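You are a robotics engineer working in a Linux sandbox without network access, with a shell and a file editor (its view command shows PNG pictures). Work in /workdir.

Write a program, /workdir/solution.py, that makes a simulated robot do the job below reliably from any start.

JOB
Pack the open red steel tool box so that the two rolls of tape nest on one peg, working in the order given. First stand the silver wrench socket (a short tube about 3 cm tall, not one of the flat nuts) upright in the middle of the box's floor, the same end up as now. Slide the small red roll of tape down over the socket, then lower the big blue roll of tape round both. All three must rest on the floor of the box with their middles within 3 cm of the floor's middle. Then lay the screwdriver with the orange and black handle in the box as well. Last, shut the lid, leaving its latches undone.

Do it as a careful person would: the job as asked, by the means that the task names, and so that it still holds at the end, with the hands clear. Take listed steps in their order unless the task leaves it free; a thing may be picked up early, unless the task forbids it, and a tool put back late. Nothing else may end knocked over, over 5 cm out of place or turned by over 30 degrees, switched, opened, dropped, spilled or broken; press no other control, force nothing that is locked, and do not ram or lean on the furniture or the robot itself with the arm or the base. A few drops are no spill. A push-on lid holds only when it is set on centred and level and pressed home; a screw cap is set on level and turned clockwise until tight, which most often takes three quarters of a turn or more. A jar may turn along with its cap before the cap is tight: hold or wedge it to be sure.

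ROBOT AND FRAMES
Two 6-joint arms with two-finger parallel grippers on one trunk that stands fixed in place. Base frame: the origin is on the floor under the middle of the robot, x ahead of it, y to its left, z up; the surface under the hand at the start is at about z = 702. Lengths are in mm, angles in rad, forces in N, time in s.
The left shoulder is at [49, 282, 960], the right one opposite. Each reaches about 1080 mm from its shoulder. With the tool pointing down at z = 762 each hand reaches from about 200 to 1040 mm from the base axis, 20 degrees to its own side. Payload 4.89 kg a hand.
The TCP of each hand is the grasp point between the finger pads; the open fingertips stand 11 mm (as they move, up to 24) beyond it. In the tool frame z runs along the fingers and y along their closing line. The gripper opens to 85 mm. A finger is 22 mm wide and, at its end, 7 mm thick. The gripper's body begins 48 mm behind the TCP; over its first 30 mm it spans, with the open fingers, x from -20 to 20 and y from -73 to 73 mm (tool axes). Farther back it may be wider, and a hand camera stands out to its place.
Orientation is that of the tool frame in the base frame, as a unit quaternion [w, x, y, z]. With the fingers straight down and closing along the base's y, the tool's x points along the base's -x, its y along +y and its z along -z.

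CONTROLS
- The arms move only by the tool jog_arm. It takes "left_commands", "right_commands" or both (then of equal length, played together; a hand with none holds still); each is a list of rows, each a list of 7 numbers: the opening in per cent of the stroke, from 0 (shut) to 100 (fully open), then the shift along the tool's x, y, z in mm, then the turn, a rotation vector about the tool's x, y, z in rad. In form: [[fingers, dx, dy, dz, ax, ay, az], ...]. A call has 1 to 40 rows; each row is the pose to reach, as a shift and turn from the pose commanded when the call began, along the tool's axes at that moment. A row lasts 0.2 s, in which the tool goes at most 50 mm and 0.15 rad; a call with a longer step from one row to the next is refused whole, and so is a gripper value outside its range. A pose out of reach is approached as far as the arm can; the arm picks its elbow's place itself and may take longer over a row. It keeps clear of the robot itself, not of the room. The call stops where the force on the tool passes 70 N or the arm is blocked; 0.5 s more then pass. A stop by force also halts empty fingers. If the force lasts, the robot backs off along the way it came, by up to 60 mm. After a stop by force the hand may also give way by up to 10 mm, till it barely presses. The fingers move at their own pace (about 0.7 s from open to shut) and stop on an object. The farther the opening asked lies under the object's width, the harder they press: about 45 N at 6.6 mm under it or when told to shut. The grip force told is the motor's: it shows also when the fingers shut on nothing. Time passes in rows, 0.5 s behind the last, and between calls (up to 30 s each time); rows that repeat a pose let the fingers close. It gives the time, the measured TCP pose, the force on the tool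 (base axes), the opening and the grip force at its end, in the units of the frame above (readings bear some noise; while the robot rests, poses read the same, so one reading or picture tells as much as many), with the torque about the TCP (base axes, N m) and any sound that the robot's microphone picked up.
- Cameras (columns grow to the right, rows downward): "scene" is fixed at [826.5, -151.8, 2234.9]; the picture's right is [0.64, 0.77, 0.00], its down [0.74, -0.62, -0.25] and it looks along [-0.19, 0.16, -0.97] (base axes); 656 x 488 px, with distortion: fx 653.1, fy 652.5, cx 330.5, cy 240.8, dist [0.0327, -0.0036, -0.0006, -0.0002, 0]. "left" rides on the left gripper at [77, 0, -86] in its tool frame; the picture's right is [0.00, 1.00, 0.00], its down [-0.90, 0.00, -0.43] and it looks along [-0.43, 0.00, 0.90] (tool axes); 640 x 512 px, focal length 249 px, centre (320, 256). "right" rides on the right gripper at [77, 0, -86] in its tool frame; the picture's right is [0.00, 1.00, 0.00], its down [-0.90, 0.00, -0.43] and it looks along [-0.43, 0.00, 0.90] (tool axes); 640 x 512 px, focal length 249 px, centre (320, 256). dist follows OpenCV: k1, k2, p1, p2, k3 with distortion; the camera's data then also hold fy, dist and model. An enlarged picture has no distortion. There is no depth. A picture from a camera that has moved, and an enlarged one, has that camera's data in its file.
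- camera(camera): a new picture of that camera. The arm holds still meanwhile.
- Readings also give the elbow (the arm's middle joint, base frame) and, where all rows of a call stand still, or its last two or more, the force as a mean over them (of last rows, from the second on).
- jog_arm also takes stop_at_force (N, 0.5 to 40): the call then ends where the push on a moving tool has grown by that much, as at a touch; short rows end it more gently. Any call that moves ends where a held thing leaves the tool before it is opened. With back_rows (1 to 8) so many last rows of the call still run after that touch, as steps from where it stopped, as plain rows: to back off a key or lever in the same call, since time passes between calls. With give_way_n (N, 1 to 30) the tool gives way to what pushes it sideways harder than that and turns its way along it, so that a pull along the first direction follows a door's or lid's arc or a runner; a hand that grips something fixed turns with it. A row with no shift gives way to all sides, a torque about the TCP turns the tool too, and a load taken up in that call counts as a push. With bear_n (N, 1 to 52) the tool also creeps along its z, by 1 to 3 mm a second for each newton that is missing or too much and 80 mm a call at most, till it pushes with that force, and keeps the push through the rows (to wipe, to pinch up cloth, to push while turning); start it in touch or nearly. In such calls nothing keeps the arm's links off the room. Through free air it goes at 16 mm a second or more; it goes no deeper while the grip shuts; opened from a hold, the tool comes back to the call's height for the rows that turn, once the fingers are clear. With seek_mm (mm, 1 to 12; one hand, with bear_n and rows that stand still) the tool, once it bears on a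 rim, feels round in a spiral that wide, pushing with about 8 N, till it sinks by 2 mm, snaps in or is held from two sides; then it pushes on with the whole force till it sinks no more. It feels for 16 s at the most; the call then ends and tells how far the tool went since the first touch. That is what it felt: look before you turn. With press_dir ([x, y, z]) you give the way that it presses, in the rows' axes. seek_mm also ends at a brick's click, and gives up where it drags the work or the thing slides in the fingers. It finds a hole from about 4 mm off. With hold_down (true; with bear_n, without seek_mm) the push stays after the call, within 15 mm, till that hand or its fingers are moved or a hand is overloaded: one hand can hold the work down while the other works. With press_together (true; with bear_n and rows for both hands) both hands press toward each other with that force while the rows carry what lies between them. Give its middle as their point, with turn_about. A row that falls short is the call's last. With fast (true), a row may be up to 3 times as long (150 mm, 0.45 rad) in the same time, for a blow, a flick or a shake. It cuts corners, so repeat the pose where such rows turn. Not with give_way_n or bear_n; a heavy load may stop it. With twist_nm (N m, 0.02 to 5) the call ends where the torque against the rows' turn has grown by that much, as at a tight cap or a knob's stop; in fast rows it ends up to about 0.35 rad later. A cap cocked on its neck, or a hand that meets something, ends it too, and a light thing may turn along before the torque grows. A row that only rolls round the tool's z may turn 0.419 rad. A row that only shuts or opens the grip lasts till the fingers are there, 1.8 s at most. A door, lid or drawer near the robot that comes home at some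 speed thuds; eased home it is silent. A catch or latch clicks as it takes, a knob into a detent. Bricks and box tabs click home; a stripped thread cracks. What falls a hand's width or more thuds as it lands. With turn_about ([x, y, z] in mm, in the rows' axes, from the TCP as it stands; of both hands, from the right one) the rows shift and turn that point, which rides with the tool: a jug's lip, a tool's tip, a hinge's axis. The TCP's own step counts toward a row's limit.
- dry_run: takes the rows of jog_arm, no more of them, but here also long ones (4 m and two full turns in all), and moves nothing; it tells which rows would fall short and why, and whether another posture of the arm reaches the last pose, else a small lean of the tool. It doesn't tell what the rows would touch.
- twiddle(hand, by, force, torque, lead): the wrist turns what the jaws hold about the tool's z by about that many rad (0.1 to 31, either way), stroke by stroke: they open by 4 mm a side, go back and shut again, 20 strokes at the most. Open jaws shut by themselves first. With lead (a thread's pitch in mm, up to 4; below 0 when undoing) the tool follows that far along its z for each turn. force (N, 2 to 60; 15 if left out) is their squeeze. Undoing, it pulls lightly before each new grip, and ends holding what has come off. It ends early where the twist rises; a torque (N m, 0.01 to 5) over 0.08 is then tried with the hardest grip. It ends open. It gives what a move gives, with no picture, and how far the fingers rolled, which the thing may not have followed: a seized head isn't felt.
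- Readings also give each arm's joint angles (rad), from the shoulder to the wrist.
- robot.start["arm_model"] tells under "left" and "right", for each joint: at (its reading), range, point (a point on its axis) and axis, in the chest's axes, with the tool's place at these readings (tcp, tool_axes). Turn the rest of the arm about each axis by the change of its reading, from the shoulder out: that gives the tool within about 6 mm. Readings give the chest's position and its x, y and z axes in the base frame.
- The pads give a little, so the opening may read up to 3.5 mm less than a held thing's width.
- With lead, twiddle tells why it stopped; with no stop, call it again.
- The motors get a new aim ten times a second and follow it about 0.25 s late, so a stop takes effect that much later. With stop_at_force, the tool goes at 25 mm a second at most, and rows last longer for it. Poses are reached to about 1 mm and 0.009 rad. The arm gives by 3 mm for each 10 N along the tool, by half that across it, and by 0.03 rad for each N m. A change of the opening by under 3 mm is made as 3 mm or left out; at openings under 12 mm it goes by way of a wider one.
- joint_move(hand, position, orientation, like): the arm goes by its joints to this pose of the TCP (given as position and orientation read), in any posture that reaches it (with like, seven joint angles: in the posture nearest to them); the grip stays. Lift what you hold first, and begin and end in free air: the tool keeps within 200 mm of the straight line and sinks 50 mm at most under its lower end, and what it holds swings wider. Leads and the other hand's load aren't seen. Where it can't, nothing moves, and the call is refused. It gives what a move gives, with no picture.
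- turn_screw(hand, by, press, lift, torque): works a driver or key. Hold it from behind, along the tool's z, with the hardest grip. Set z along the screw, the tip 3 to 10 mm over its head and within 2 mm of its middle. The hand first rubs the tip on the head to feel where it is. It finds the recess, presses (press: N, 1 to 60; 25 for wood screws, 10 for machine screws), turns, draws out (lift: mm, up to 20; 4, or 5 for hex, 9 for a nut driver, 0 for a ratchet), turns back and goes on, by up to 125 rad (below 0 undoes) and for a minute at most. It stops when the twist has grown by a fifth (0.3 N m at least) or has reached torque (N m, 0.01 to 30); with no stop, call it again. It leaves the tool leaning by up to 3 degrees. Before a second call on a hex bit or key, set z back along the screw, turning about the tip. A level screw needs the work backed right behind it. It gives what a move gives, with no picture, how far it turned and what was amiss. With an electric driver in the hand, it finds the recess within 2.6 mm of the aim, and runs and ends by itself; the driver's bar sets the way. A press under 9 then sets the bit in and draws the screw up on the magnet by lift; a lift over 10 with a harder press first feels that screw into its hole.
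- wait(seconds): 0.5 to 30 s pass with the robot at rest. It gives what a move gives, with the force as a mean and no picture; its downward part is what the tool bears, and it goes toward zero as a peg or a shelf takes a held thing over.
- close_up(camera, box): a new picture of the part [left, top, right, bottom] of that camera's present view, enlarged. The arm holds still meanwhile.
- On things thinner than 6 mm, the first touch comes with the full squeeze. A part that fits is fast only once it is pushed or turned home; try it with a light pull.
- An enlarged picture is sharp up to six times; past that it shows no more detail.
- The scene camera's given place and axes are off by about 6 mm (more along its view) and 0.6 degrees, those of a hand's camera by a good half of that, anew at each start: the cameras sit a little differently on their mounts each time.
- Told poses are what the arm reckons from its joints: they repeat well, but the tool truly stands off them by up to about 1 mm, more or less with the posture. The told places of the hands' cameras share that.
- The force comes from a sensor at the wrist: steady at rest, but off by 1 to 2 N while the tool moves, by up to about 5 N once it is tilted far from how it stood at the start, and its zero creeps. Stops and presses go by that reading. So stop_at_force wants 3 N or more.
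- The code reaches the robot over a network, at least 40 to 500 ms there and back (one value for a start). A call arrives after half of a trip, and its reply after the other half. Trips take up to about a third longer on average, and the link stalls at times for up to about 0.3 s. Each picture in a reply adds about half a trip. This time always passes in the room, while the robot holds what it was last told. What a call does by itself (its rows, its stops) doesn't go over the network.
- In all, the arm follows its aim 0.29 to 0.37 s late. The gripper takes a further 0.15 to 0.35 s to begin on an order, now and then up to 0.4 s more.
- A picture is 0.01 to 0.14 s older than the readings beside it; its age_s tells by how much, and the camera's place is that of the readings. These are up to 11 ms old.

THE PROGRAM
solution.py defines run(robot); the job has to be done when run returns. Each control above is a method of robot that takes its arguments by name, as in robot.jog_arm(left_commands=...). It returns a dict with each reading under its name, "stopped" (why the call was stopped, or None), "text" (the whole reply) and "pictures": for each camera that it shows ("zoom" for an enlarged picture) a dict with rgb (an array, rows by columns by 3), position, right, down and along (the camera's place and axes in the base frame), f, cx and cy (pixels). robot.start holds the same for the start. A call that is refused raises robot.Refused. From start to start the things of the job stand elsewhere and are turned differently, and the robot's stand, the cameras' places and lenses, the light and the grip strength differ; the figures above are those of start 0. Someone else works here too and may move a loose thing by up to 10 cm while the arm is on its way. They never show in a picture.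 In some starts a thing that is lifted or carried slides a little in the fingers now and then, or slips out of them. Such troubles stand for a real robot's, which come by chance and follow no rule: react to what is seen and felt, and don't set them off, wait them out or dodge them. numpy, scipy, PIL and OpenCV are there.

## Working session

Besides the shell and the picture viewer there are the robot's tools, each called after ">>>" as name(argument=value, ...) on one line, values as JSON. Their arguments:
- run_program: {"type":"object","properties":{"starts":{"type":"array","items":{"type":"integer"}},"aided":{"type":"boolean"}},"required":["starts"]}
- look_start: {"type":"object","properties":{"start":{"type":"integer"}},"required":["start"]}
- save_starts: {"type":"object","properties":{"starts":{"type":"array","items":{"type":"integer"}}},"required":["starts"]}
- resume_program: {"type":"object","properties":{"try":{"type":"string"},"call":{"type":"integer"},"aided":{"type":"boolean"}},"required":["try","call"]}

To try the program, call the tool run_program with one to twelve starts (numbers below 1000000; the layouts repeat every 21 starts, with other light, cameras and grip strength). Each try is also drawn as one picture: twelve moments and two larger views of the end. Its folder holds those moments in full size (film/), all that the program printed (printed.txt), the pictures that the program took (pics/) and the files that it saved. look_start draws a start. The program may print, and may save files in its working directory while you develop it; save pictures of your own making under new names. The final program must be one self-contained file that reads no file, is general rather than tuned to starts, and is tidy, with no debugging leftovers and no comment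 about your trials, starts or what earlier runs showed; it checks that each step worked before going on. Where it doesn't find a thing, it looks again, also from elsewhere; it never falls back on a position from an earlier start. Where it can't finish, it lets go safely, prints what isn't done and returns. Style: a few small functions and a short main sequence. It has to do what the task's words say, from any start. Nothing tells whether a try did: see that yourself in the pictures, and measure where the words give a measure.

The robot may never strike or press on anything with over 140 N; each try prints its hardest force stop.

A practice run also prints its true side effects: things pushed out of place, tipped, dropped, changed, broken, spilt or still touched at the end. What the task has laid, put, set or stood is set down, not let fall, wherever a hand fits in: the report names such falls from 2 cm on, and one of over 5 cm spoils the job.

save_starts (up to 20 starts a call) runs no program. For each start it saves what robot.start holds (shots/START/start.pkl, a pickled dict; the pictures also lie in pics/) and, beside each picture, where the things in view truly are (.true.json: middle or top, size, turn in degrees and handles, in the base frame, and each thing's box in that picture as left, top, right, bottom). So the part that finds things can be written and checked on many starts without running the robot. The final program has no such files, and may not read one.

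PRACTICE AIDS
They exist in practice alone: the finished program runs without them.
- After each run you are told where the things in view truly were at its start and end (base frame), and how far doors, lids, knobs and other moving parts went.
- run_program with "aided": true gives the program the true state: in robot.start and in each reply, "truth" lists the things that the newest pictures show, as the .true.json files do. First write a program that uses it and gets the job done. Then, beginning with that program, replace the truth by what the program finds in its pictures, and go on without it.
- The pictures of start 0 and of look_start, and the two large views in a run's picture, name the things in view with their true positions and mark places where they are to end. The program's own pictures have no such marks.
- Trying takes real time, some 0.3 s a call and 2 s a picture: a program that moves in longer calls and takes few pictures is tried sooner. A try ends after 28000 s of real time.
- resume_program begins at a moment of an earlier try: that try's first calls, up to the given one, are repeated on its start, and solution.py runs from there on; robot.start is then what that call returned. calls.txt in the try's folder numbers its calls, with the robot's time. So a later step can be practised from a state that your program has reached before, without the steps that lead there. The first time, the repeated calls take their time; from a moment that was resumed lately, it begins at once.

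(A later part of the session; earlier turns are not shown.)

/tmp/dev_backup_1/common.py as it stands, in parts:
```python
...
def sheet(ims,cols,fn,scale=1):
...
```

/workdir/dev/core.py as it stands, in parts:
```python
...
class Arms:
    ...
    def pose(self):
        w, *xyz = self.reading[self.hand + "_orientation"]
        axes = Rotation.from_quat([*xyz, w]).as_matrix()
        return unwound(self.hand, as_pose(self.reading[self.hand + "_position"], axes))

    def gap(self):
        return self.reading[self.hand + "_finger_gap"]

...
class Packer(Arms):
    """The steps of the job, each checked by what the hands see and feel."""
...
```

View /workdir/runs/037_start64/film.png

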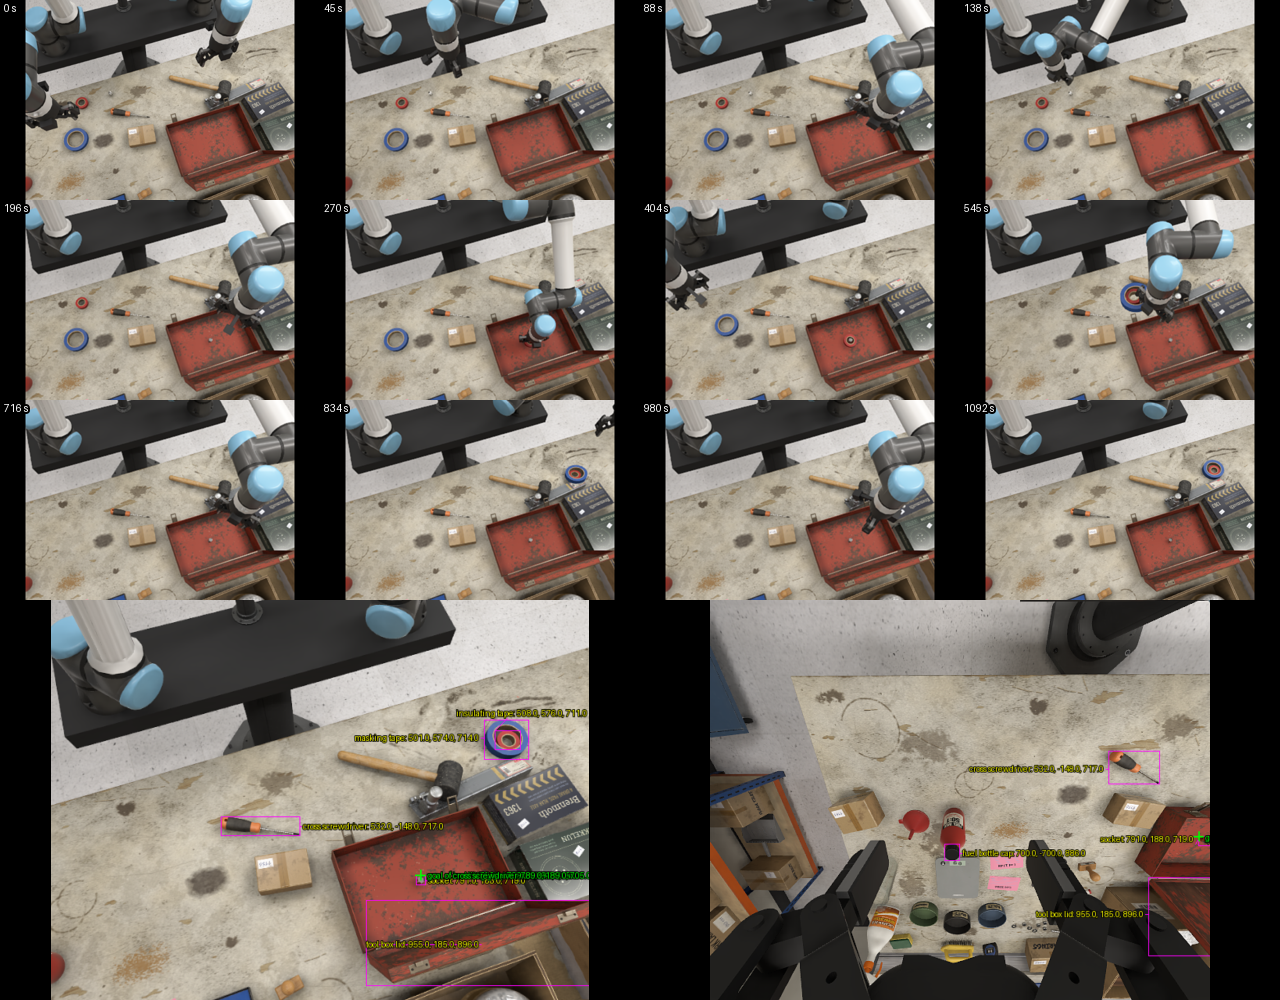

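```bash
cd /workdir; cut -c1-170 runs/037_start64/calls.txt | sed -n 1,12p; echo; cut -c1-60 runs/037_start64/calls.txt | sed -n 60,260p | grep -v camera | head -130
```

```text
1 3.3 s jog_arm
2 6.3 s jog_arm
3 7.9 s jog_arm
4 11.8 s jog_arm
5 12.2 s close_up
6 16.0 s jog_arm
7 16.3 s close_up
8 20.1 s jog_arm
9 20.4 s close_up
10 24.2 s jog_arm
11 24.6 s close_up
12 29.3 s jog_arm

60 138.5 s jog_arm
61 143.7 s jog_arm
63 147.8 s jog_arm
64 150.2 s jog_arm
65 152.6 s jog_arm
66 156.4 s jog_arm
67 161.6 s jog_arm
68 165.6 s jog_arm
69 168.8 s jog_arm
70 170.7 s jog_arm
71 172.9 s jog_arm
72 174.9 s jog_arm
73 177.3 s jog_arm
74 181.7 s jog_arm
75 182.1 s close_up
76 182.6 s close_up
77 186.4 s jog_arm
78 186.7 s close_up
79 187.2 s close_up
80 191.0 s jog_arm
81 191.3 s close_up
82 191.8 s close_up
83 195.6 s jog_arm
84 196.0 s close_up
85 196.5 s close_up
86 202.6 s jog_arm
88 205.3 s jog_arm
89 209.5 s jog_arm
90 209.8 s close_up
91 213.6 s jog_arm
92 214.0 s close_up
93 217.8 s jog_arm
94 218.1 s close_up
95 221.9 s jog_arm
96 222.2 s close_up
97 229.2 s jog_arm
98 230.8 s jog_arm
99 237.2 s jog_arm
100 242.6 s jog_arm
102 246.7 s jog_arm
103 249.6 s jog_arm
104 252.0 s jog_arm
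105 256.4 s jog_arm
106 261.8 s jog_arm
108 264.2 s jog_arm
109 267.4 s jog_arm
110 270.3 s jog_arm
111 272.3 s jog_arm
112 274.5 s jog_arm
113 276.6 s jog_arm
114 278.3 s jog_arm
115 282.8 s jog_arm
116 283.1 s close_up
117 283.6 s close_up
118 287.4 s jog_arm
119 287.7 s close_up
120 288.2 s close_up
121 292.0 s jog_arm
122 292.3 s close_up
123 292.9 s close_up
124 296.6 s jog_arm
125 297.0 s close_up
126 297.5 s close_up
127 303.9 s jog_arm
129 306.7 s jog_arm
130 310.9 s jog_arm
131 311.2 s close_up
132 315.0 s jog_arm
133 315.3 s close_up
134 319.1 s jog_arm
135 319.4 s close_up
136 323.2 s jog_arm
137 323.6 s close_up
138 328.4 s jog_arm
139 333.2 s jog_arm
140 338.4 s jog_arm
142 342.7 s jog_arm
143 344.9 s jog_arm
144 347.1 s jog_arm
145 349.5 s jog_arm
146 352.9 s jog_arm
147 354.4 s jog_arm
148 358.9 s jog_arm
149 359.2 s close_up
150 359.7 s close_up
151 363.5 s jog_arm
152 363.8 s close_up
153 364.3 s close_up
154 368.1 s jog_arm
155 368.4 s close_up
156 368.9 s close_up
157 372.7 s jog_arm
158 373.1 s close_up
159 373.6 s close_up
160 380.2 s jog_arm
161 382.6 s jog_arm
162 387.1 s jog_arm
163 387.4 s close_up
164 391.2 s jog_arm
165 391.5 s close_up
166 395.3 s jog_arm
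167 395.6 s close_up
168 399.4 s jog_arm
169 399.7 s close_up
170 402.2 s jog_arm
171 403.8 s jog_arm
172 404.2 s close_up
173 407.9 s jog_arm
174 408.3 s close_up
175 412.1 s jog_arm
176 412.4 s close_up
177 416.2 s jog_arm
178 416.5 s close_up
179 423.0 s jog_arm
180 425.4 s jog_arm
181 431.4 s jog_arm
182 436.6 s jog_arm
184 440.8 s jog_arm
185 443.0 s jog_arm
186 445.4 s jog_arm
187 449.4 s jog_arm
188 454.8 s jog_arm
190 457.4 s jog_arm
191 460.0 s jog_arm
192 461.8 s jog_arm
193 464.6 s jog_arm
194 466.6 s jog_arm
195 468.8 s jog_arm
196 470.8 s jog_arm
197 473.2 s jog_arm
```

```bash
cd /workdir; sed -n 183,260p runs/037_start64/calls.txt | cut -c1-100 | tr '\n' ';'; echo; ls runs/037_start64/pics | grep png | sed -n 60,130p | tr '\n' ' '; ls runs/037_start64/film; cat dev/harness.py; cat dev/logs.py dev/common.py
```

```text
183 436.9 s camera;184 440.8 s jog_arm;185 443.0 s jog_arm;186 445.4 s jog_arm;187 449.4 s jog_arm;188 454.8 s jog_arm;189 455.1 s camera;190 457.4 s jog_arm;191 460.0 s jog_arm;192 461.8 s jog_arm;193 464.6 s jog_arm;194 466.6 s jog_arm;195 468.8 s jog_arm;196 470.8 s jog_arm;197 473.2 s jog_arm;198 477.6 s jog_arm;199 477.9 s close_up;200 478.5 s close_up;201 482.2 s jog_arm;202 482.6 s close_up;203 483.1 s close_up;204 486.8 s jog_arm;205 487.2 s close_up;206 487.7 s close_up;207 491.5 s jog_arm;208 491.8 s close_up;209 492.3 s close_up;210 495.5 s jog_arm;211 496.9 s jog_arm;212 497.2 s close_up;213 501.0 s jog_arm;214 501.3 s close_up;215 505.1 s jog_arm;216 505.4 s close_up;217 509.2 s jog_arm;218 509.5 s close_up;219 514.9 s jog_arm;220 515.2 s camera;221 517.5 s jog_arm;222 522.3 s jog_arm;223 522.6 s close_up;224 526.4 s jog_arm;225 526.7 s close_up;226 530.5 s jog_arm;227 530.8 s close_up;228 534.6 s jog_arm;229 535.0 s close_up;230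 537.5 s jog_arm;231 540.5 s jog_arm;232 540.8 s close_up;233 544.6 s jog_arm;234 544.9 s close_up;235 548.7 s jog_arm;236 549.0 s close_up;237 552.8 s jog_arm;238 553.1 s close_up;239 558.5 s jog_arm;240 560.1 s jog_arm;241 563.9 s jog_arm;242 564.2 s close_up;243 568.0 s jog_arm;244 568.3 s close_up;245 572.1 s jog_arm;246 572.4 s close_up;247 576.2 s jog_arm;248 576.5 s close_up;249 579.2 s jog_arm;250 582.2 s jog_arm;251 582.6 s close_up;252 586.4 s jog_arm;253 586.7 s close_up;254 590.5 s jog_arm;255 590.8 s close_up;256 594.6 s jog_arm;257 595.0 s close_up;258 597.6 s jog_arm;259 601.6 s jog_arm;260 602.0 s close_up;
182_zoom.png 185_zoom.png 186_zoom.png 188_zoom.png 189_zoom.png 191_zoom.png 192_zoom.png 197_zoom.png 199_zoom.png 201_zoom.png 203_zoom.png 207_zoom.png 209_zoom.png 211_zoom.png 213_zoom.png 219_left.png 226_left.png 237_zoom.png 238_zoom.png 240_zoom.png 241_zoom.png 243_zoom.png 244_zoom.png 246_zoom.png 247_zoom.png 250_zoom.png 253_zoom.png 255_zoom.png 257_zoom.png 259_scene.png 262_zoom.png 264_zoom.png 266_zoom.png 268_zoom.png 271_zoom.png 274_zoom.png 276_zoom.png 278_zoom.png 282_zoom.png 284_zoom.png 286_zoom.png 289_zoom.png 292_zoom.png 294_zoom.png 296_zoom.png 298_zoom.png 301_zoom.png 303_zoom.png 306_zoom.png 308_zoom.png 312_zoom.png 314_zoom.png 316_zoom.png 318_zoom.png 323_zoom.png 325_zoom.png 327_zoom.png 329_zoom.png 333_zoom.png 335_zoom.png 338_zoom.png 340_zoom.png 343_zoom.png 345_zoom.png 347_zoom.png 349_zoom.png 352_zoom.png 353_zoom.png 356_zoom.png 357_zoom.png 359_zoom.png 00_0s.png
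01_45s.png
02_88s.png
03_138s.png
04_196s.png
05_270s.png
06_404s.png
07_545s.png
08_716s.png
09_834s.png
10_980s.png
11_1092s.png
"""dev only: logs what the program sees and does"""
import sys,pickle,time,traceback,warnings,numpy as np
import core
from core import *
NAME={'socket':'socket','red tape':'insulating tape','blue tape':'masking tape','screwdriver':'cross screwdriver'}
LOG=[]; T={}; ME={}
def f(x):
    if isinstance(x,np.ndarray): return '['+' '.join(f'{v:.1f}' if abs(v)>7 or k<3 else f'{v:.2f}' for k,v in enumerate(x.ravel()[:6]))+']'
    if isinstance(x,(float,np.floating)): return f'{x:.2f}'
    if isinstance(x,core.Thing): return x.name
    if isinstance(x,core.Box): return f'Box({f(x.middle)} {np.degrees(x.yaw):.1f} {np.degrees(x.opening):.1f})'
    if isinstance(x,core.Move): return f'Move({x.thing.name} {x.hand} grip {f(x.grip)} rel {f(x.release)})'
    if isinstance(x,core.View): return 'V'
    if isinstance(x,(list,tuple)): return '('+' '.join(f(v) for v in x[:6])+')'
    if isinstance(x,(str,int,bool,np.bool_)) or x is None: return str(x)
    return '.'
def tr(th):
    t=T.get(NAME.get(th.name,'socket')); return f" TRUE {t['centre']} tilt {t['tilt']} yaw {t['yaw']}" if t else ''
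def hook(owner,name,show,keep=False):
    old=getattr(owner,name)
    def new(*a,**k):
        try: r=old(*a,**k)
        except Exception as e:
            if not getattr(e,'told',0): print(f'   !! {name}: {e!r} pose {f(ME["p"].pose())} gap {ME["p"].gap()} t={ME["p"].reading["time"]}'); e.told=1
            raise
        s=show(a,r)
        if s is not None: print(f'{ME["p"].reading["time"]:6.0f} #{ME["n"]} {name} {s}')
        if keep and len(LOG)<160: LOG.append(dict(tag=name,args=a[1:] if isinstance(owner,type) else a,result=r,truth=dict(T),time=ME['p'].reading['time']))
        return r
    setattr(owner,name,new)
import json,os,random
PLAN=[]; DETAIL=os.path.exists('/workdir/dev/detail') and 'blue tape'
def snap(p):
    p.picture(); return f"{f(p.pose())} gap {p.gap()} F {p.reading[p.hand+'_force']} "+' '.join(f"{T[n]['centre']}/{T[n]['tilt']}" for n in ('masking tape','insulating tape','socket'))
def chaos(k):
    """dev only: open the fingers at a planned moment of a carry"""
    p=ME['p']
    if p.load is None: ME['loaded']=0; return False
    ME['loaded']=ME.get('loaded',0)+1
    for item in PLAN:
        if item[0]==ME.get('thing') and item[1]==ME['loaded']:
            PLAN.remove(item); key=p.hand+'_commands'; rows=k[key]
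            at=random.randrange(len(rows)//3,len(rows)); rows=[list(r) for r in (rows+[rows[-1]]*4)[:at+4]]
            for r in rows[at:]: r[0]=min(100,(p.gap()+7)/.852)
            k[key]=rows; k.pop('stop_at_force',None); print('   CHAOS',item,at); return True
    return False
class Spy:
    def __init__(s,r): s.r=r; s.start=r.start; s.Refused=r.Refused; s.note(r.start)
    def note(s,r):
        for t in r.get('truth',[]):
            if 'top' in t or t['name']!='red tool box': T[t['name']]=t
    def __getattr__(s,n):
        def call(**k):
            drop=n=='jog_arm' and chaos(k)
            r=getattr(s.r,n)(**k); s.note(r); ME['n']+=1
            if drop: r=dict(r,stopped='forced: the held thing left the tool')
            if r.get('stopped') and 'as much as was asked' not in r['stopped']: print('   STOP',r['stopped'][:150])
            for l in r['text'].split('\n'):
                if 'heard' in l and 'nothing' not in l: print('   SOUND',l[:80],r.get('time'))
            return r
        return call
def install(robot):
    sys.stdout=open('out.txt','w',buffering=1); ME['n']=0
    warnings.showwarning=lambda m,c,fn,ln,*a: print('   WARN',m,ln)
    P=core.Packer; old=P.__init__
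    def init(s,r): ME['p']=s; old(s,r)
    P.__init__=init
    hook(core,'find',lambda a,r:f'{len(a[0])}v {f(a[1])} {f(r)}{tr(a[1])}',True)
    hook(core,'still_there',lambda a,r:f'{r}{tr(a[1])}',True)
    hook(core,'find_box',lambda a,r:f(r)); hook(core,'mount_error',lambda a,r:f(r*[1,1,1,57,57,57]))
    hook(core,'best_move',lambda a,r:f(r)); hook(core,'plan_lid',lambda a,r:f(r[0])+f(r[1][-1]))
    hook(P,'look',lambda a,r:f'{a[0].hand} {f(a[1][:2])} {a[2:]}',True)
    hook(P,'refit_box',lambda a,r:f(r)+' '+f(a[0].box)+str(T.get('red tool box',{}).get('top','')))
    hook(P,'feel',lambda a,r:f'short {r:.1f} at {f(a[0].pose()[:3])} F {a[0].reading[a[0].hand+"_force"]}' if r>1.6 else None)
    hook(P,'take',lambda a,r:f'gap {a[0].gap()} force {a[0].reading[a[0].hand+"_grip_force"]}')
    for n in ('count_packed','lid_is_shut'): hook(P,n,lambda a,r:str(r))
    for n in ('approach','set_down','set_gap'): hook(P,n,lambda a,r,n=n:snap(a[0]) if DETAIL and ME.get('thing')==DETAIL and a[0].pose()[2]<800 else None)
    for n in ('put','lower_lid','travel','follow','locate','let_go'): hook(P,n,lambda a,r:None)
    for n in EXTRA:
        if hasattr(core,n): hook(core,n,lambda a,r:f(r)+tr(core.SOCKET),True)
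    carry=P.carry
    def noted(s,m): ME['thing']=m.thing.name; return carry(s,m)
    P.carry=noted
    if os.path.exists('/workdir/dev/chaos.json'):
        for names,stages in json.load(open('/workdir/dev/chaos.json')): PLAN.append((random.choice(names),random.choice(stages)))
        print('PLAN',PLAN)
    return Spy(robot)
EXTRA=['socket_stance','find_socket','mouth_yaw']
def run(robot,main=None):
    t0=time.process_time(); spy=install(robot)
    try: (main or core.run)(spy)
    except BaseException: traceback.print_exc(file=sys.stdout); raise
    finally:
        print('cpu',round(time.process_time()-t0),'calls',ME['n']); pickle.dump(LOG,open('log.pkl','wb'))
import pickle,glob,numpy as np
RUNS={0:'009_start0',**{s:f'010_start{s}' for s in (2,5,6,8,10,13,14,16)}}
_c={}
def log(s):
    if s not in _c: _c[s]=pickle.load(open(f'/workdir/runs/{RUNS.get(s,s)}/log.pkl','rb'))
    return _c[s]
def tags(s,tag,hand=None): return [e for e in log(s) if e['tag']==tag and hand in (None,e['hand'])]
def views(s,tag,group=None):
    import core
    M=pickle.load(open('/workdir/dev/mounts.pkl','rb')); E=tags(s,tag)
    if group is not None: E=E[4*group:4*group+4] if group>=0 else E[-4:]
    return [core.View.of(e['P']).corrected(M[s,e['hand']]) if 'dist' not in e['P'] else core.View.of(e['P']) for e in E],E
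def u8(a): return np.uint8(np.clip(np.nan_to_num(a),0,255))[::-1,::-1].copy()
def tc(e,name): return np.r_[e['truth'][name]['centre'][:2],702.]
import json,pickle,numpy as np,cv2,glob,os
def load(s):
    return pickle.load(open(f'/workdir/shots/{s}/start.pkl','rb'))
def truth(s):
    T={}
    for c in ['scene','left','right']:
        for t in json.load(open(f'/workdir/shots/{s}/pics/000_{c}.true.json'))['things']:
            T.setdefault(t['name'],t)
    return T
def sheet(ims,cols,fn,scale=1):
    h=max(i.shape[0] for i in ims); w=max(i.shape[1] for i in ims)
    rows=(len(ims)+cols-1)//cols
    S=np.zeros((rows*h,cols*w,3),np.uint8)
    for k,i in enumerate(ims):
        if i.ndim==2: i=np.dstack([i]*3)
        S[k//cols*h:k//cols*h+i.shape[0],k%cols*w:k%cols*w+i.shape[1]]=i
    if scale!=1: S=cv2.resize(S,None,fx=scale,fy=scale,interpolation=cv2.INTER_AREA if scale<1 else cv2.INTER_CUBIC)
    cv2.imwrite(fn,S[...,::-1])
from base import *
def ortho(P,c,z,size,res,ex=(0,-1,0),ey=(-1,0,0)):
    w,h=int(size[0]/res),int(size[1]/res)
    u,v=np.meshgrid((np.arange(w)-w/2)*res,(np.arange(h)-h/2)*res)
    X=np.array([c[0],c[1],z])+u[...,None]*np.array(ex)+v[...,None]*np.array(ey)
    m=proj(P,X).astype(np.float32)
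    return cv2.remap(P['rgb'],m[...,0],m[...,1],cv2.INTER_CUBIC)
def grid(im,res,step=20):
    im=im.copy(); h,w=im.shape[:2]
    for k in range(-30,31):
        x=int(w/2+k*step/res); y=int(h/2+k*step/res)
        cv2.line(im,(x,0),(x,12),(255,255,0)); cv2.line(im,(0,y),(12,y),(255,255,0))
        if k%2==0: cv2.putText(im,str(k*step),(x-10,25),0,.4,(255,255,0)); cv2.putText(im,str(k*step),(14,y+4),0,.4,(255,255,0))
    return im
```

```bash
cd /workdir/dev; python -c "
from common import sheet
from PIL import Image
import numpy as np
d='/workdir/runs/037_start64/pics/'
ims=[np.array(Image.open(d+n+'.png').convert('RGB').resize((480,400))) for n in '186_zoom 189_zoom 192_zoom 219_left 226_left 237_zoom 238_zoom 240_zoom 241_zoom'.split()]
sheet(ims,3,'/tmp/a.png')
"
```

```text
(no output)
```

View /tmp/a.png

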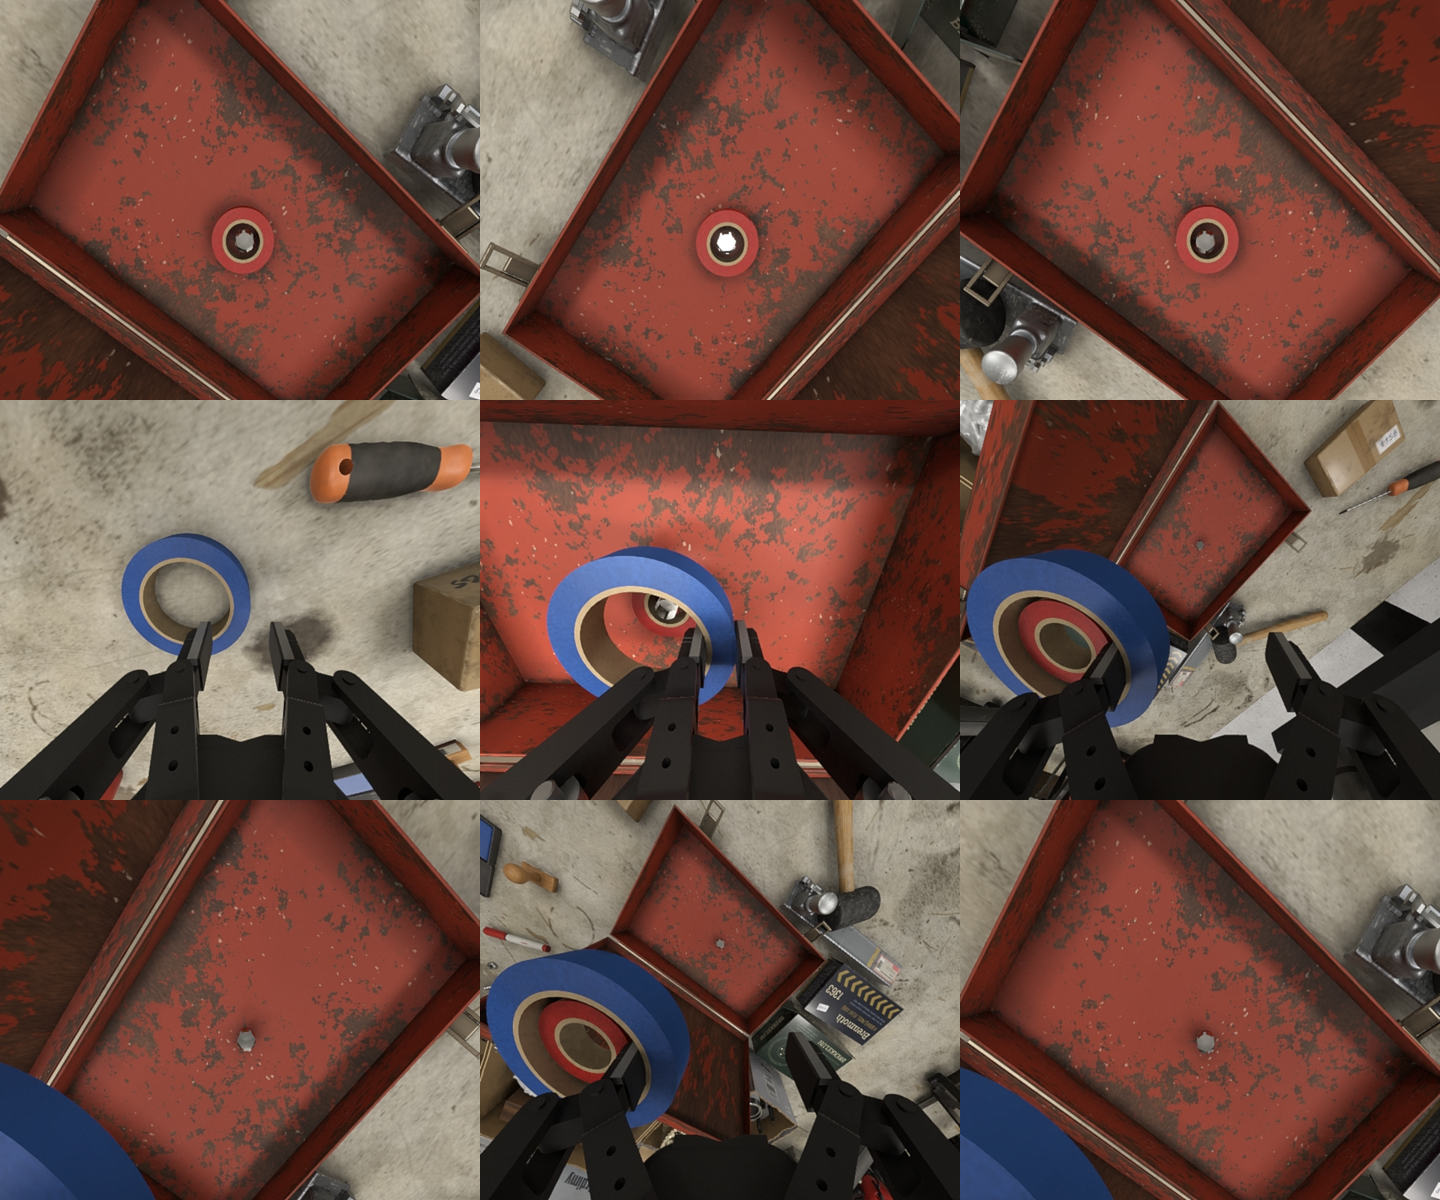

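```bash
cd /workdir; cp solution.py /tmp/solution_037.py; touch dev/detail; cat > solution.py <<'E'
import sys; sys.path.insert(0,'/workdir/dev'); import harness
def run(robot): harness.run(robot)
E
cat dev/exp3.py; cat dev/p1_geom.py; cat dev/rep.sh
```

```text
"""from a state with a fallen socket: the real recovery, up to the packed socket"""
import harness,core,json
from core import *
from harness import T,f,ME
HOMES=json.load(open('/workdir/dev/homes.json'))
def main(robot):
    pics={h:robot.camera(camera=h)['pictures'][h] for h in SIDE}
    robot.start=dict(robot.wait(seconds=.5),pictures=pics)
    p=core.Packer(robot); p.prepare(); p.overview(); c=np.array(T['socket']['centre'],float)
    home=np.r_[min(HOMES,key=lambda h:apart(np.array(h[2:]),c))[:2],702,0.]
    p.homes[SOCKET]=Clutter(p.look(home[:3],190)[0],home,SOCKET); p.handled.add(SOCKET); p.spots[SOCKET]=c+[60,40,0]
    core.THINGS=(SOCKET,)
    try: p.fill_box(); print('done')
    except Trouble as e: print('not done',e)
    p.park(); harness.LOG[:]=harness.LOG[:40]
# ---------------------------------------------------------------- geometry

def turn(vector):
    """Rotation matrices for rotation vectors of any leading shape."""
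    vector = np.asarray(vector, float)
    return Rotation.from_rotvec(vector.reshape(-1, 3)).as_matrix().reshape(vector.shape + (3,))


def heading(angle):
    return np.stack([np.cos(angle), np.sin(angle), np.zeros_like(angle)], -1)


def wrap(angle):
    return (angle + np.pi) % (2 * np.pi) - np.pi


def length(vector):
    return np.linalg.norm(vector, axis=-1)


def apart(one, other):
    """The level distance between places."""
    return length(one[..., :2] - other[..., :2])


def first(items):
    return items[0]


def tool_axes(pose):
    return turn(pose[..., 3:4] * UP) @ turn(pose[..., [4, 5, 3]] * [1, 1, 0]) @ TOOL_DOWN


def as_pose(position, axes):
    _, _, z, w = Rotation.from_matrix(axes @ TOOL_DOWN).as_quat()
    yaw = 2 * np.arctan2(z, w)
    lean = Rotation.from_matrix(turn(-yaw * UP) @ axes @ TOOL_DOWN).as_rotvec()
    return np.r_[position, yaw, lean[:2]]


def shifted(pose, by):
    return pose + np.r_[by, 0, 0, 0]


def at_height(pose, z):
    return np.where(np.arange(6) == 2, z, pose)


def interpolate(poses, step, turn_step):
    """The poses after the first one, with enough between them to keep each step short."""
    path = []
    for a, b in zip(poses, poses[1:]):
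        steps = int(max(length((b - a)[:3]) / step, length((b - a)[3:]) / turn_step)) + 1
        path.extend(np.linspace(a, b, steps + 1)[1:])


def slab(origin, axes, *spans):
    """A cuboid as (middle, axes, half size), from its span along each of the axes."""
    spans = np.array(spans, float)
    return origin + axes @ spans.mean(1), axes, np.ptp(spans, axis=1) / 2


def slab_distance(points, slabs):
    distance = np.inf
    for middle, axes, half in slabs:
        over = np.abs((points - middle) @ axes) - half
        distance = np.minimum(distance, length(np.maximum(over, 0)) + np.minimum(over.max(-1), 0))
    return distance


@dataclass
class Box:
    """The tool box; its x points from the middle to the hinge, its y along the hinge."""
    middle: np.ndarray
    yaw: float
    opening: float

    @property
    def axes(self):
        return turn(self.yaw * UP)

    def point(self, local):
        return self.middle + np.asarray(local) @ self.axes.T

    def local(self, points):
        return (points[..., :3] - self.middle) @ self.axes

    def holds(self, point):
        """Whether the point is over the box's floor."""
        x, y, _ = abs(self.local(point))
        return x < BOX_DEPTH / 2 and y < BOX_LENGTH / 2

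    def lid(self, opening):
        """The hinge and the lid's axes: when it is shut, they are those of the box."""
        return self.point([HINGE, 0, BOX_RIM]), self.axes @ turn([0, opening, 0])

    def slabs(self):
        """The walls, the latches, the lid and its handle."""
        x, y = BOX_DEPTH / 2, BOX_LENGTH / 2
        spans = []
        for s in (-1, 1):
            spans += [((s * (x - 2), s * x), (-y, y), (0, BOX_RIM)),
                      ((-x, x), (s * (y - 2), s * y), (0, BOX_RIM)),
                      ((-x - 46, -x), (s * 126, s * 154), (40, 68))]
        lid = self.lid(self.opening)
        return [*(slab(self.middle, self.axes, *span) for span in spans),
                slab(*lid, (-LID_REACH - 8, 0), (-y, y), (0, LID_SKIRT)),
                slab(*lid, (-130, -116), (-65, 65), (0, 55))]

    def surroundings(self):
        """Slabs for whatever may stand close round the box."""
        x, y = BOX_DEPTH / 2 + 10, BOX_LENGTH / 2 + 10
        return [slab(self.middle, self.axes, *span, (0, 150)) for s in (-1, 1) for span in
                (((s * x, s * (x + 140)), (-y, y)), ((-x, x), (s * y, s * (y + 140))))]


# ---------------------------------------------------------------- the robot's body

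BEAM = slab(np.zeros(3), np.eye(3), (-140, 160), (-560, 560), (700, 800))


def arm_base(hand):
    return np.array([60.0, 420.0 * SIDE[hand], 960.0])


def fingertip(gap):
    """How far the fingertips stand beyond the TCP at this opening."""
    return np.sqrt(57 ** 2 - (gap / 2 - 6) ** 2) - 33


def gripper_balls(gap):
    """Balls (x, y, z, radius) in the tool's frame that cover the hand and its camera."""
    y, z = gap / 2, fingertip(gap)
    knuckle, shoulder = np.array([0, y + 19, z - 49, 14]), [0, 54 + 0.14 * gap, -64 - gap / 4, 14]
    finger = [[7, y + 4, z - 4, 4], [-7, y + 4, z - 4, 4], [4, y + 7, z - 14, 7],
              [-4, y + 7, z - 14, 7], [0, y + 7, z - 28, 10], [0, y + 6, z - 48, 19],
              *np.linspace(knuckle, shoulder, 3), [0, 20, -80, 28]]
    body = [[0, 0, depth, 41] for depth in (-130, -170, -210, -242, -270)]
    fittings = [[-42, 0, -98, 24], [81, 0, -97, 20], [55, 0, -110, 10]]
    return np.vstack([finger, np.multiply(finger, [1, -1, 1, 1]), body, fittings])


def wrist_place(hand, poses):
    """Where the wrist is at these poses, and the bearing of the arm's plane."""
    wrist = poses[..., :3] - 242 * tool_axes(poses)[..., 2]
    x, y, _ = np.moveaxis(wrist - arm_base(hand), -1, 0)
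    return wrist, np.arctan2(y, x) + SIDE[hand] * np.arcsin(np.minimum(134 / np.hypot(x, y), 1))


def arm_balls(hand, poses):
    """Middles and radii of balls that cover the arm, and whether it reaches the poses."""
    base, axes = arm_base(hand), tool_axes(poses)
    wrist, bearing = wrist_place(hand, poses)
    out, across = heading(bearing), heading(bearing + np.pi / 2)
    link = np.cross(axes[..., 2], across)
    bend = length(link)
    link = link / bend[..., None]
    inward = -SIDE[hand] * across
    corner = wrist - 100 * link
    ahead, up = ((corner - base) * out).sum(-1), (corner - base)[..., 2]
    span = np.hypot(ahead, up)
    cosine = np.clip((425 ** 2 + span ** 2 - 392 ** 2) / (2 * 425 * span), -1, 1)
    rise = (np.arctan2(up, ahead) + np.arccos(cosine))[..., None]
    elbow = base + 425 * (np.cos(rise) * out + np.sin(rise) * UP)
    reached = ((span > 230) & (span < 806) & (ahead > 60) & (bend > 0.4)
               & ((link * axes[..., 0]).sum(-1) < np.cos(0.25)))
    links = [(corner - 22 * link, wrist - 45 * link, 3, 43),
             (corner - 45 * inward, corner - 145 * inward, 3, 46),
             (corner - 127 * inward, elbow, 10, 48),
             (base + 138 * inward, elbow + 138 * inward, 6, 68)]
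    middles = np.concatenate([np.linspace(a, b, n, axis=-2) for a, b, n, _ in links], -2)
    return middles, np.concatenate([[radius] * n for _, _, n, radius in links]), reached


def carried(poses, balls):
    """Where balls that ride on the tool are at these poses."""
    return poses[..., None, :3] + balls[:, :3] @ np.swapaxes(tool_axes(poses), -1, -2)


def body_balls(hand, poses, balls):
    """Middles and radii of the tool's balls and the arm's, and whether the poses are reached."""
    arm, radii, reached = arm_balls(hand, poses)
    reached &= (arm[..., 2] - radii).min(-1) > BENCH + 95
    return np.concatenate([carried(poses, balls), arm], -2), np.r_[balls[:, 3], radii], reached


def unwound(hand, pose):
    """The same pose, with the yaw that the wrist reaches without passing its end stop."""
    bearing = wrist_place(hand, pose)[1]
    return np.r_[pose[:3], bearing + wrap(pose[3] - bearing), pose[4:]]


def parking(hand):
    return np.array([440.0, 680.0 * SIDE[hand], 1200.0, 0, 0, 0])


def clearance(hand, poses, balls, slabs, margin=30):
    """The least room between the arm and the slabs or the parked arm; -inf out of reach."""
    middles, radii, reached = body_balls(hand, poses, balls)
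    room = slab_distance(middles, [BEAM, *slabs])
    parked = body_balls(OTHER[hand], parking(OTHER[hand]), gripper_balls(STROKE))
    for middle, radius in zip(*parked[:2]):
        if radius > 40:
            room = np.minimum(room, length(middles - middle) - radius - margin)
    return np.where(reached, (room - radii).min(-1), -np.inf)


def vantage(hand, place):
    """The pose, as nearly above the place as may be, at which the hand can turn round."""
    base = arm_base(hand)[:2]
    far = apart(place, base)
    nearest = base + (place[:2] - base) * np.clip(far, 310, 810) / far
    for xy in np.linspace(nearest, [500, 300 * SIDE[hand]], 40):
        pose = np.r_[xy, BENCH + LOOK_HEIGHT, 0, 0, 0]
        pose[3] = wrist_place(hand, pose)[1]
        if clearance(hand, pose + LOOK_TURNS, gripper_balls(STROKE), []).min() > 5:
            break
    return pose


for d in /workdir/runs/$1_start*; do echo "== ${d##*start} $(tail -1 $d/out.txt)"; grep -E "!!|CHAOS|socket_stance (lying|inv)|STOP|done|WARN|Error|SOUND" $d/out.txt | grep -v "held thing left" | cut -c1-140 | head -${2:-10}; done
```

>>> run_program(starts=[64], aided=true)

```text
start 64: the program ran to its end; ended at 652 s after 276 calls; force stops 0; side effects: none; picture: runs/038_start64/film.png
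truly, at the start (base frame, mm): socket middle [388.0, -216.0, 716.0], turned 9.0 degrees; red tool box top [789.0, 189.0, 705.0], turned -91.0 degrees; insulating tape middle [391.0, -371.0, 711.0], turned 125.0 degrees; masking tape middle [574.0, -435.0, 714.0], turned 64.0 degrees; cross screwdriver middle [532.0, -148.0, 717.0], turned 63.0 degrees; tool box lid middle [955.0, 185.0, 896.0], turned to 100.0 degrees (shut 0.0, open 100.0); crimper anvil middle [624.0, 276.0, 819.0], slid to -0.0 (shut 0.0, open 11.0); rubber mallet middle [494.0, 247.0, 732.0], turned -127.0 degrees; left tool box latch middle [649.0, 332.0, 754.0], turned to 55.3 degrees (shut 0.0, open 60.0); crimper jaws middle [588.0, 272.0, 728.0], turned to -0.0 degrees (shut 0.0, open 6.0); right tool box latch middle [642.0, 53.0, 752.0], turned to 60.0 degrees (shut 0.0, open 60.0); corner bead crimper middle [604.0, 416.0, 746.0], turned -84.0 degrees; fuel bottle cap middle [700.0, -700.0, 886.0], turned -90.0 degrees; red tool box middle [789.0, 189.0, 740.0], turned -91.0 degrees
truly, at the end (base frame, mm): cross screwdriver middle [786.0, 270.0, 720.0], turned -150.0 degrees; tool box lid middle [788.0, 189.0, 799.0], turned to -0.0 degrees (shut 0.0, open 100.0); fuel bottle cap middle [700.0, -700.0, 886.0], turned -90.0 degrees
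truly, parts that move: tool box lid turns from 0 (shut) to 100 (open) degrees: 100 at the start, -0 to 100 on the way, -0 at the end; crimper anvil slides from 0 (shut) to 11 (open) mm: -0 at the start, -0 to -0 on the way, -0 at the end; left tool box latch turns from 0 (shut) to 60 (open) degrees: 55.3 at the start, 55 to 55.4 on the way, 55 at the end; crimper jaws turns from 0 (shut) to 6 (open) degrees: -0 at the start, -0 to -0 on the way, -0 at the end; right tool box latch turns from 0 (shut) to 60 (open) degrees: 60 at the start, 60 to 60 on the way, 60 at the end; white hub carton right flap turns from -90 (shut) to 176 (open) degrees: 175 at the start, 175 to 175 on the way, 175 at the end; green brake pad box lid turns from 0 (shut) to 150 (open) degrees: -0 at the start, -0 to -0 on the way, -0 at the end; blue brake pad box lid turns from 0 (shut) to 150 (open) degrees: -0 at the start, -0 to -0 on the way, -0 at the end
```

```bash
cd /workdir; grep -n -A32 "best_move Move(blue" runs/038_start64/out.txt | cut -c1-220 | head -90
```

```text
56:   395 #174 best_move Move(blue tape right grip [587.6 -391.0 731.2 6.02 0.00 0.10] rel [767.5 147.6 733.2 2.62 0.00 0.10])
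57-   410 #178 find 1v blue tape (1.43 [573.0 -435.0 703.0 0.00]) TRUE [574.0, -435.0, 714.0] tilt 0 yaw 64.0
58-   410 #178 still_there True TRUE [574.0, -435.0, 714.0] tilt 0 yaw 64.0
59-   416 #181 set_gap [587.4 -390.9 731.7 -0.26 -0.00 0.10] gap 18.2 F [-0.5, 0.2, 0.4] [574.0, -435.0, 715.0]/0 [792.0, 189.0, 714.0]/0 [789.0, 189.0, 719.0]/0
60-   416 #181 take gap 18.2 force 24.0
61-   430 #185 find 1v blue tape (0.82 [792.2 185.0 755.3 0.00]) TRUE [792.0, 186.0, 767.0] tilt 0 yaw -131.0
62-   435 #188 approach [768.1 151.3 751.4 2.63 0.09 0.10] gap 18.2 F [-0.8, -0.1, -1.3] [791.0, 189.0, 731.0]/4 [792.0, 189.0, 714.0]/0 [789.0, 189.0, 719.0]/0
63-   437 #190 approach [765.9 145.0 751.6 2.62 0.09 0.10] gap 18.2 F [-0.5, -0.3, -1.3] [789.0, 183.0, 731.0]/4 [792.0, 189.0, 714.0]/0 [789.0, 189.0, 719.0]/0
64-   443 #193 set_gap [764.7 145.2 742.1 2.62 0.09 0.10] gap 24.1 F [-1.3, -0.4, 0.0] [788.0, 184.0, 717.0]/0 [793.0, 191.0, 714.0]/0 [789.0, 189.0, 719.0]/0
65-   446 #195 set_down [764.9 145.4 781.8 2.62 0.09 0.10] gap 24.1 F [-0.9, -0.2, -0.6] [788.0, 184.0, 717.0]/0 [793.0, 191.0, 714.0]/0 [789.0, 189.0, 719.0]/0
66-   475 #210 look left [790.8 188.5] (600, 190)
67-   475 #210 refit_box 116.37 Box([790.9 187.8 702.0] 358.8 100.7)[789.0, 189.0, 705.0]
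68-   475 #210 find 4v socket (0.25 [753.9 186.3 705.0 0.00]) TRUE [789.0, 189.0, 719.0] tilt 0 yaw 8.0
69-   475 #210 find 4v red tape (1.02 [793.9 189.3 705.0 0.00]) TRUE [793.0, 191.0, 714.0] tilt 0 yaw 169.0
70-   475 #210 socket_stance upright TRUE [789.0, 189.0, 719.0] tilt 0 yaw 8.0
71-   475 #210 find 4v red tape (1.03 [793.9 189.3 706.0 0.00]) TRUE [793.0, 191.0, 714.0] tilt 0 yaw 169.0
72-   475 #210 find 4v blue tape (1.47 [788.9 182.8 706.0 0.00]) TRUE [788.0, 184.0, 717.0] tilt 0 yaw -131.0
73-   475 #210 count_packed 3
74-   483 #212 find 1v screwdriver (0.80 [520.0 -206.0 702.0 1.07]) TRUE [532.0, -148.0, 717.0] tilt 0 yaw 63.0
75-   506 #221 look left [520.0 -206.0] (190,)
76-   506 #221 find 4v screwdriver (0.91 [509.0 -196.5 701.0 1.10]) TRUE [532.0, -148.0, 717.0] tilt 0 yaw 63.0
77-   506 #221 best_move Move(screwdriver left grip [509.0 -196.5 728.1 4.24 0.00 0.00] rel [833.1 296.9 732.1 13.1 0.00 0.00])
78-   523 #225 find 1v screwdriver (0.80 [506.0 -199.0 701.0 1.10]) TRUE [532.0, -148.0, 717.0] tilt 0 yaw 63.0
79-   523 #225 still_there True TRUE [532.0, -148.0, 717.0] tilt 0 yaw 63.0
80-   529 #227 take gap 33.3 force 23.2
81-   549 #232 feel short 5.6 at [833.0 296.8 730.7] F [-0.4, 0.6, 1.1]
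82-   576 #248 look left [790.9 187.8] (600, 190)
83-   576 #248 refit_box 121.91 Box([790.9 187.9 702.0] 358.7 100.6)[789.0, 189.0, 705.0]
84-   576 #248 find 4v socket (0.25 [753.9 185.4 705.0 0.00]) TRUE [789.0, 189.0, 719.0] tilt 0 yaw 8.0
85-   576 #248 find 4v red tape (1.02 [793.9 189.4 705.0 0.00]) TRUE [793.0, 191.0, 714.0] tilt 0 yaw 169.0
86-   576 #248 socket_stance upright TRUE [789.0, 189.0, 719.0] tilt 0 yaw 8.0
87-   576 #248 find 4v red tape (1.03 [793.9 189.4 706.0 0.00]) TRUE [793.0, 191.0, 714.0] tilt 0 yaw 169.0
88-   576 #248 find 4v blue tape (1.46 [788.9 182.9 706.0 0.00]) TRUE [788.0, 184.0, 717.0] tilt 0 yaw -131.0
```

```bash
cd /workdir; cat > solution.py <<'E'
import sys; sys.path.insert(0,'/workdir/dev')
import numpy as np, core
def run(robot):
    s=robot.start
    print(s.get('stopped'), s['text'][:200])
    r=robot.camera(camera='left')
    p=core.Packer(robot); print(np.round(p.pose(),2), p.gap(), s['left_force'], s['left_grip_force'])
    for t in r['truth']:
        if 'tape' in t['name'] or t['name']=='socket': print(t)
E
```

```text
(no output)
```

>>> resume_program(try="037_start64", call=190, aided=true)

```text
start 64: the program ran to its end; ended at 458 s after 1 calls; force stops 0; side effects: tape roll is still touched; picture: runs/039_start64/film.png
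truly, at the start (base frame, mm): socket middle [388.0, -216.0, 716.0], turned 9.0 degrees; red tool box top [789.0, 189.0, 705.0], turned -91.0 degrees; insulating tape middle [391.0, -371.0, 711.0], turned 125.0 degrees; masking tape middle [574.0, -435.0, 714.0], turned 64.0 degrees; cross screwdriver middle [532.0, -148.0, 717.0], turned 63.0 degrees; tool box lid middle [955.0, 185.0, 896.0], turned to 100.0 degrees (shut 0.0, open 100.0); crimper anvil middle [624.0, 276.0, 819.0], slid to -0.0 (shut 0.0, open 11.0); rubber mallet middle [494.0, 247.0, 732.0], turned -127.0 degrees; left tool box latch middle [649.0, 332.0, 754.0], turned to 55.3 degrees (shut 0.0, open 60.0); crimper jaws middle [588.0, 272.0, 728.0], turned to -0.0 degrees (shut 0.0, open 6.0); right tool box latch middle [642.0, 53.0, 752.0], turned to 60.0 degrees (shut 0.0, open 60.0); corner bead crimper middle [604.0, 416.0, 746.0], turned -84.0 degrees; fuel bottle cap middle [700.0, -700.0, 886.0], turned -90.0 degrees; red tool box middle [789.0, 189.0, 740.0], turned -91.0 degrees
truly, at the end (base frame, mm): socket middle [791.0, 189.0, 719.0], turned 44.0 degrees; red tool box top [789.0, 189.0, 705.0], turned -91.0 degrees; insulating tape middle [793.0, 188.0, 714.0], turned 169.0 degrees; masking tape middle [793.0, 188.0, 754.0], turned 93.0 degrees; cross screwdriver middle [532.0, -148.0, 717.0], turned 63.0 degrees; tool box lid middle [955.0, 185.0, 896.0], turned to 100.0 degrees (shut 0.0, open 100.0); red tool box middle [789.0, 189.0, 740.0], turned -91.0 degrees; crimper anvil middle [624.0, 276.0, 819.0], slid to -0.0 (shut 0.0, open 11.0); crimper jaws middle [588.0, 272.0, 728.0], turned to -0.0 degrees (shut 0.0, open 6.0); corner bead crimper middle [604.0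, 416.0, 746.0], turned -84.0 degrees; right tool box latch middle [642.0, 53.0, 752.0], turned to 60.0 degrees (shut 0.0, open 60.0); rubber mallet middle [494.0, 247.0, 732.0], turned -127.0 degrees; green brake pad box lid middle [846.0, 542.0, 763.0], turned to -0.0 degrees (shut 0.0, open 150.0); blue brake pad box middle [706.0, 539.0, 732.0], turned -84.0 degrees; blue brake pad box lid middle [683.0, 537.0, 756.0], turned to -0.0 degrees (shut 0.0, open 150.0); green brake pad box middle [876.0, 543.0, 737.0], turned -90.0 degrees
truly, parts that move: tool box lid turns from 0 (shut) to 100 (open) degrees: 100 at the start, 100 to 100 on the way, 100 at the end; crimper anvil slides from 0 (shut) to 11 (open) mm: -0 at the start, -0 to -0 on the way, -0 at the end; left tool box latch turns from 0 (shut) to 60 (open) degrees: 55.3 at the start, 55.3 to 55.4 on the way, 55.4 at the end; crimper jaws turns from 0 (shut) to 6 (open) degrees: -0 at the start, -0 to -0 on the way, -0 at the end; right tool box latch turns from 0 (shut) to 60 (open) degrees: 60 at the start, 60 to 60 on the way, 60 at the end; white hub carton right flap turns from -90 (shut) to 176 (open) degrees: 175 at the start, 175 to 175 on the way, 175 at the end; green brake pad box lid turns from 0 (shut) to 150 (open) degrees: -0 at the start, -0 to -0 on the way, -0 at the end; blue brake pad box lid turns from 0 (shut) to 150 (open) degrees: -0 at the start, -0 to -0 on the way, -0 at the end
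None time: 457.4
left_position: [793.0, 233.6, 770.2]
left_orientation: [0.003, -0.002, 1.0, 0.0]
left_force: [-0.1, 0.8, -0.4]
left_ft_torque: [-0.06, -0.02, 0.0]
left_finger_gap: 19.1
left_grip_force: 23
[ 7.930e+02  2.336e+02  7.702e+02  0.000e+00 -0.000e+00 -1.000e-02] 19.1 [-0.1, 0.8, -0.4] 23.8
{'name': 'socket', 'centre': [791.0, 189.0, 719.0], 'size': [24.0, 21.0, 28.0], 'yaw': 44.0, 'tilt': 0, 'foot_top_z': [705.0, 733.0]}
{'name': 'insulating tape', 'centre': [793.0, 188.0, 714.0], 'size': [62.0, 62.0, 19.0], 'yaw': 169.0, 'tilt': 0, 'foot_top_z': [705.0, 724.0]}
{'name': 'masking tape', 'centre': [793.0, 188.0, 754.0], 'size': [112.0, 112.0, 25.0], 'yaw': 93.0, 'tilt': 0, 'foot_top_z': [741.0, 767.0]}
```

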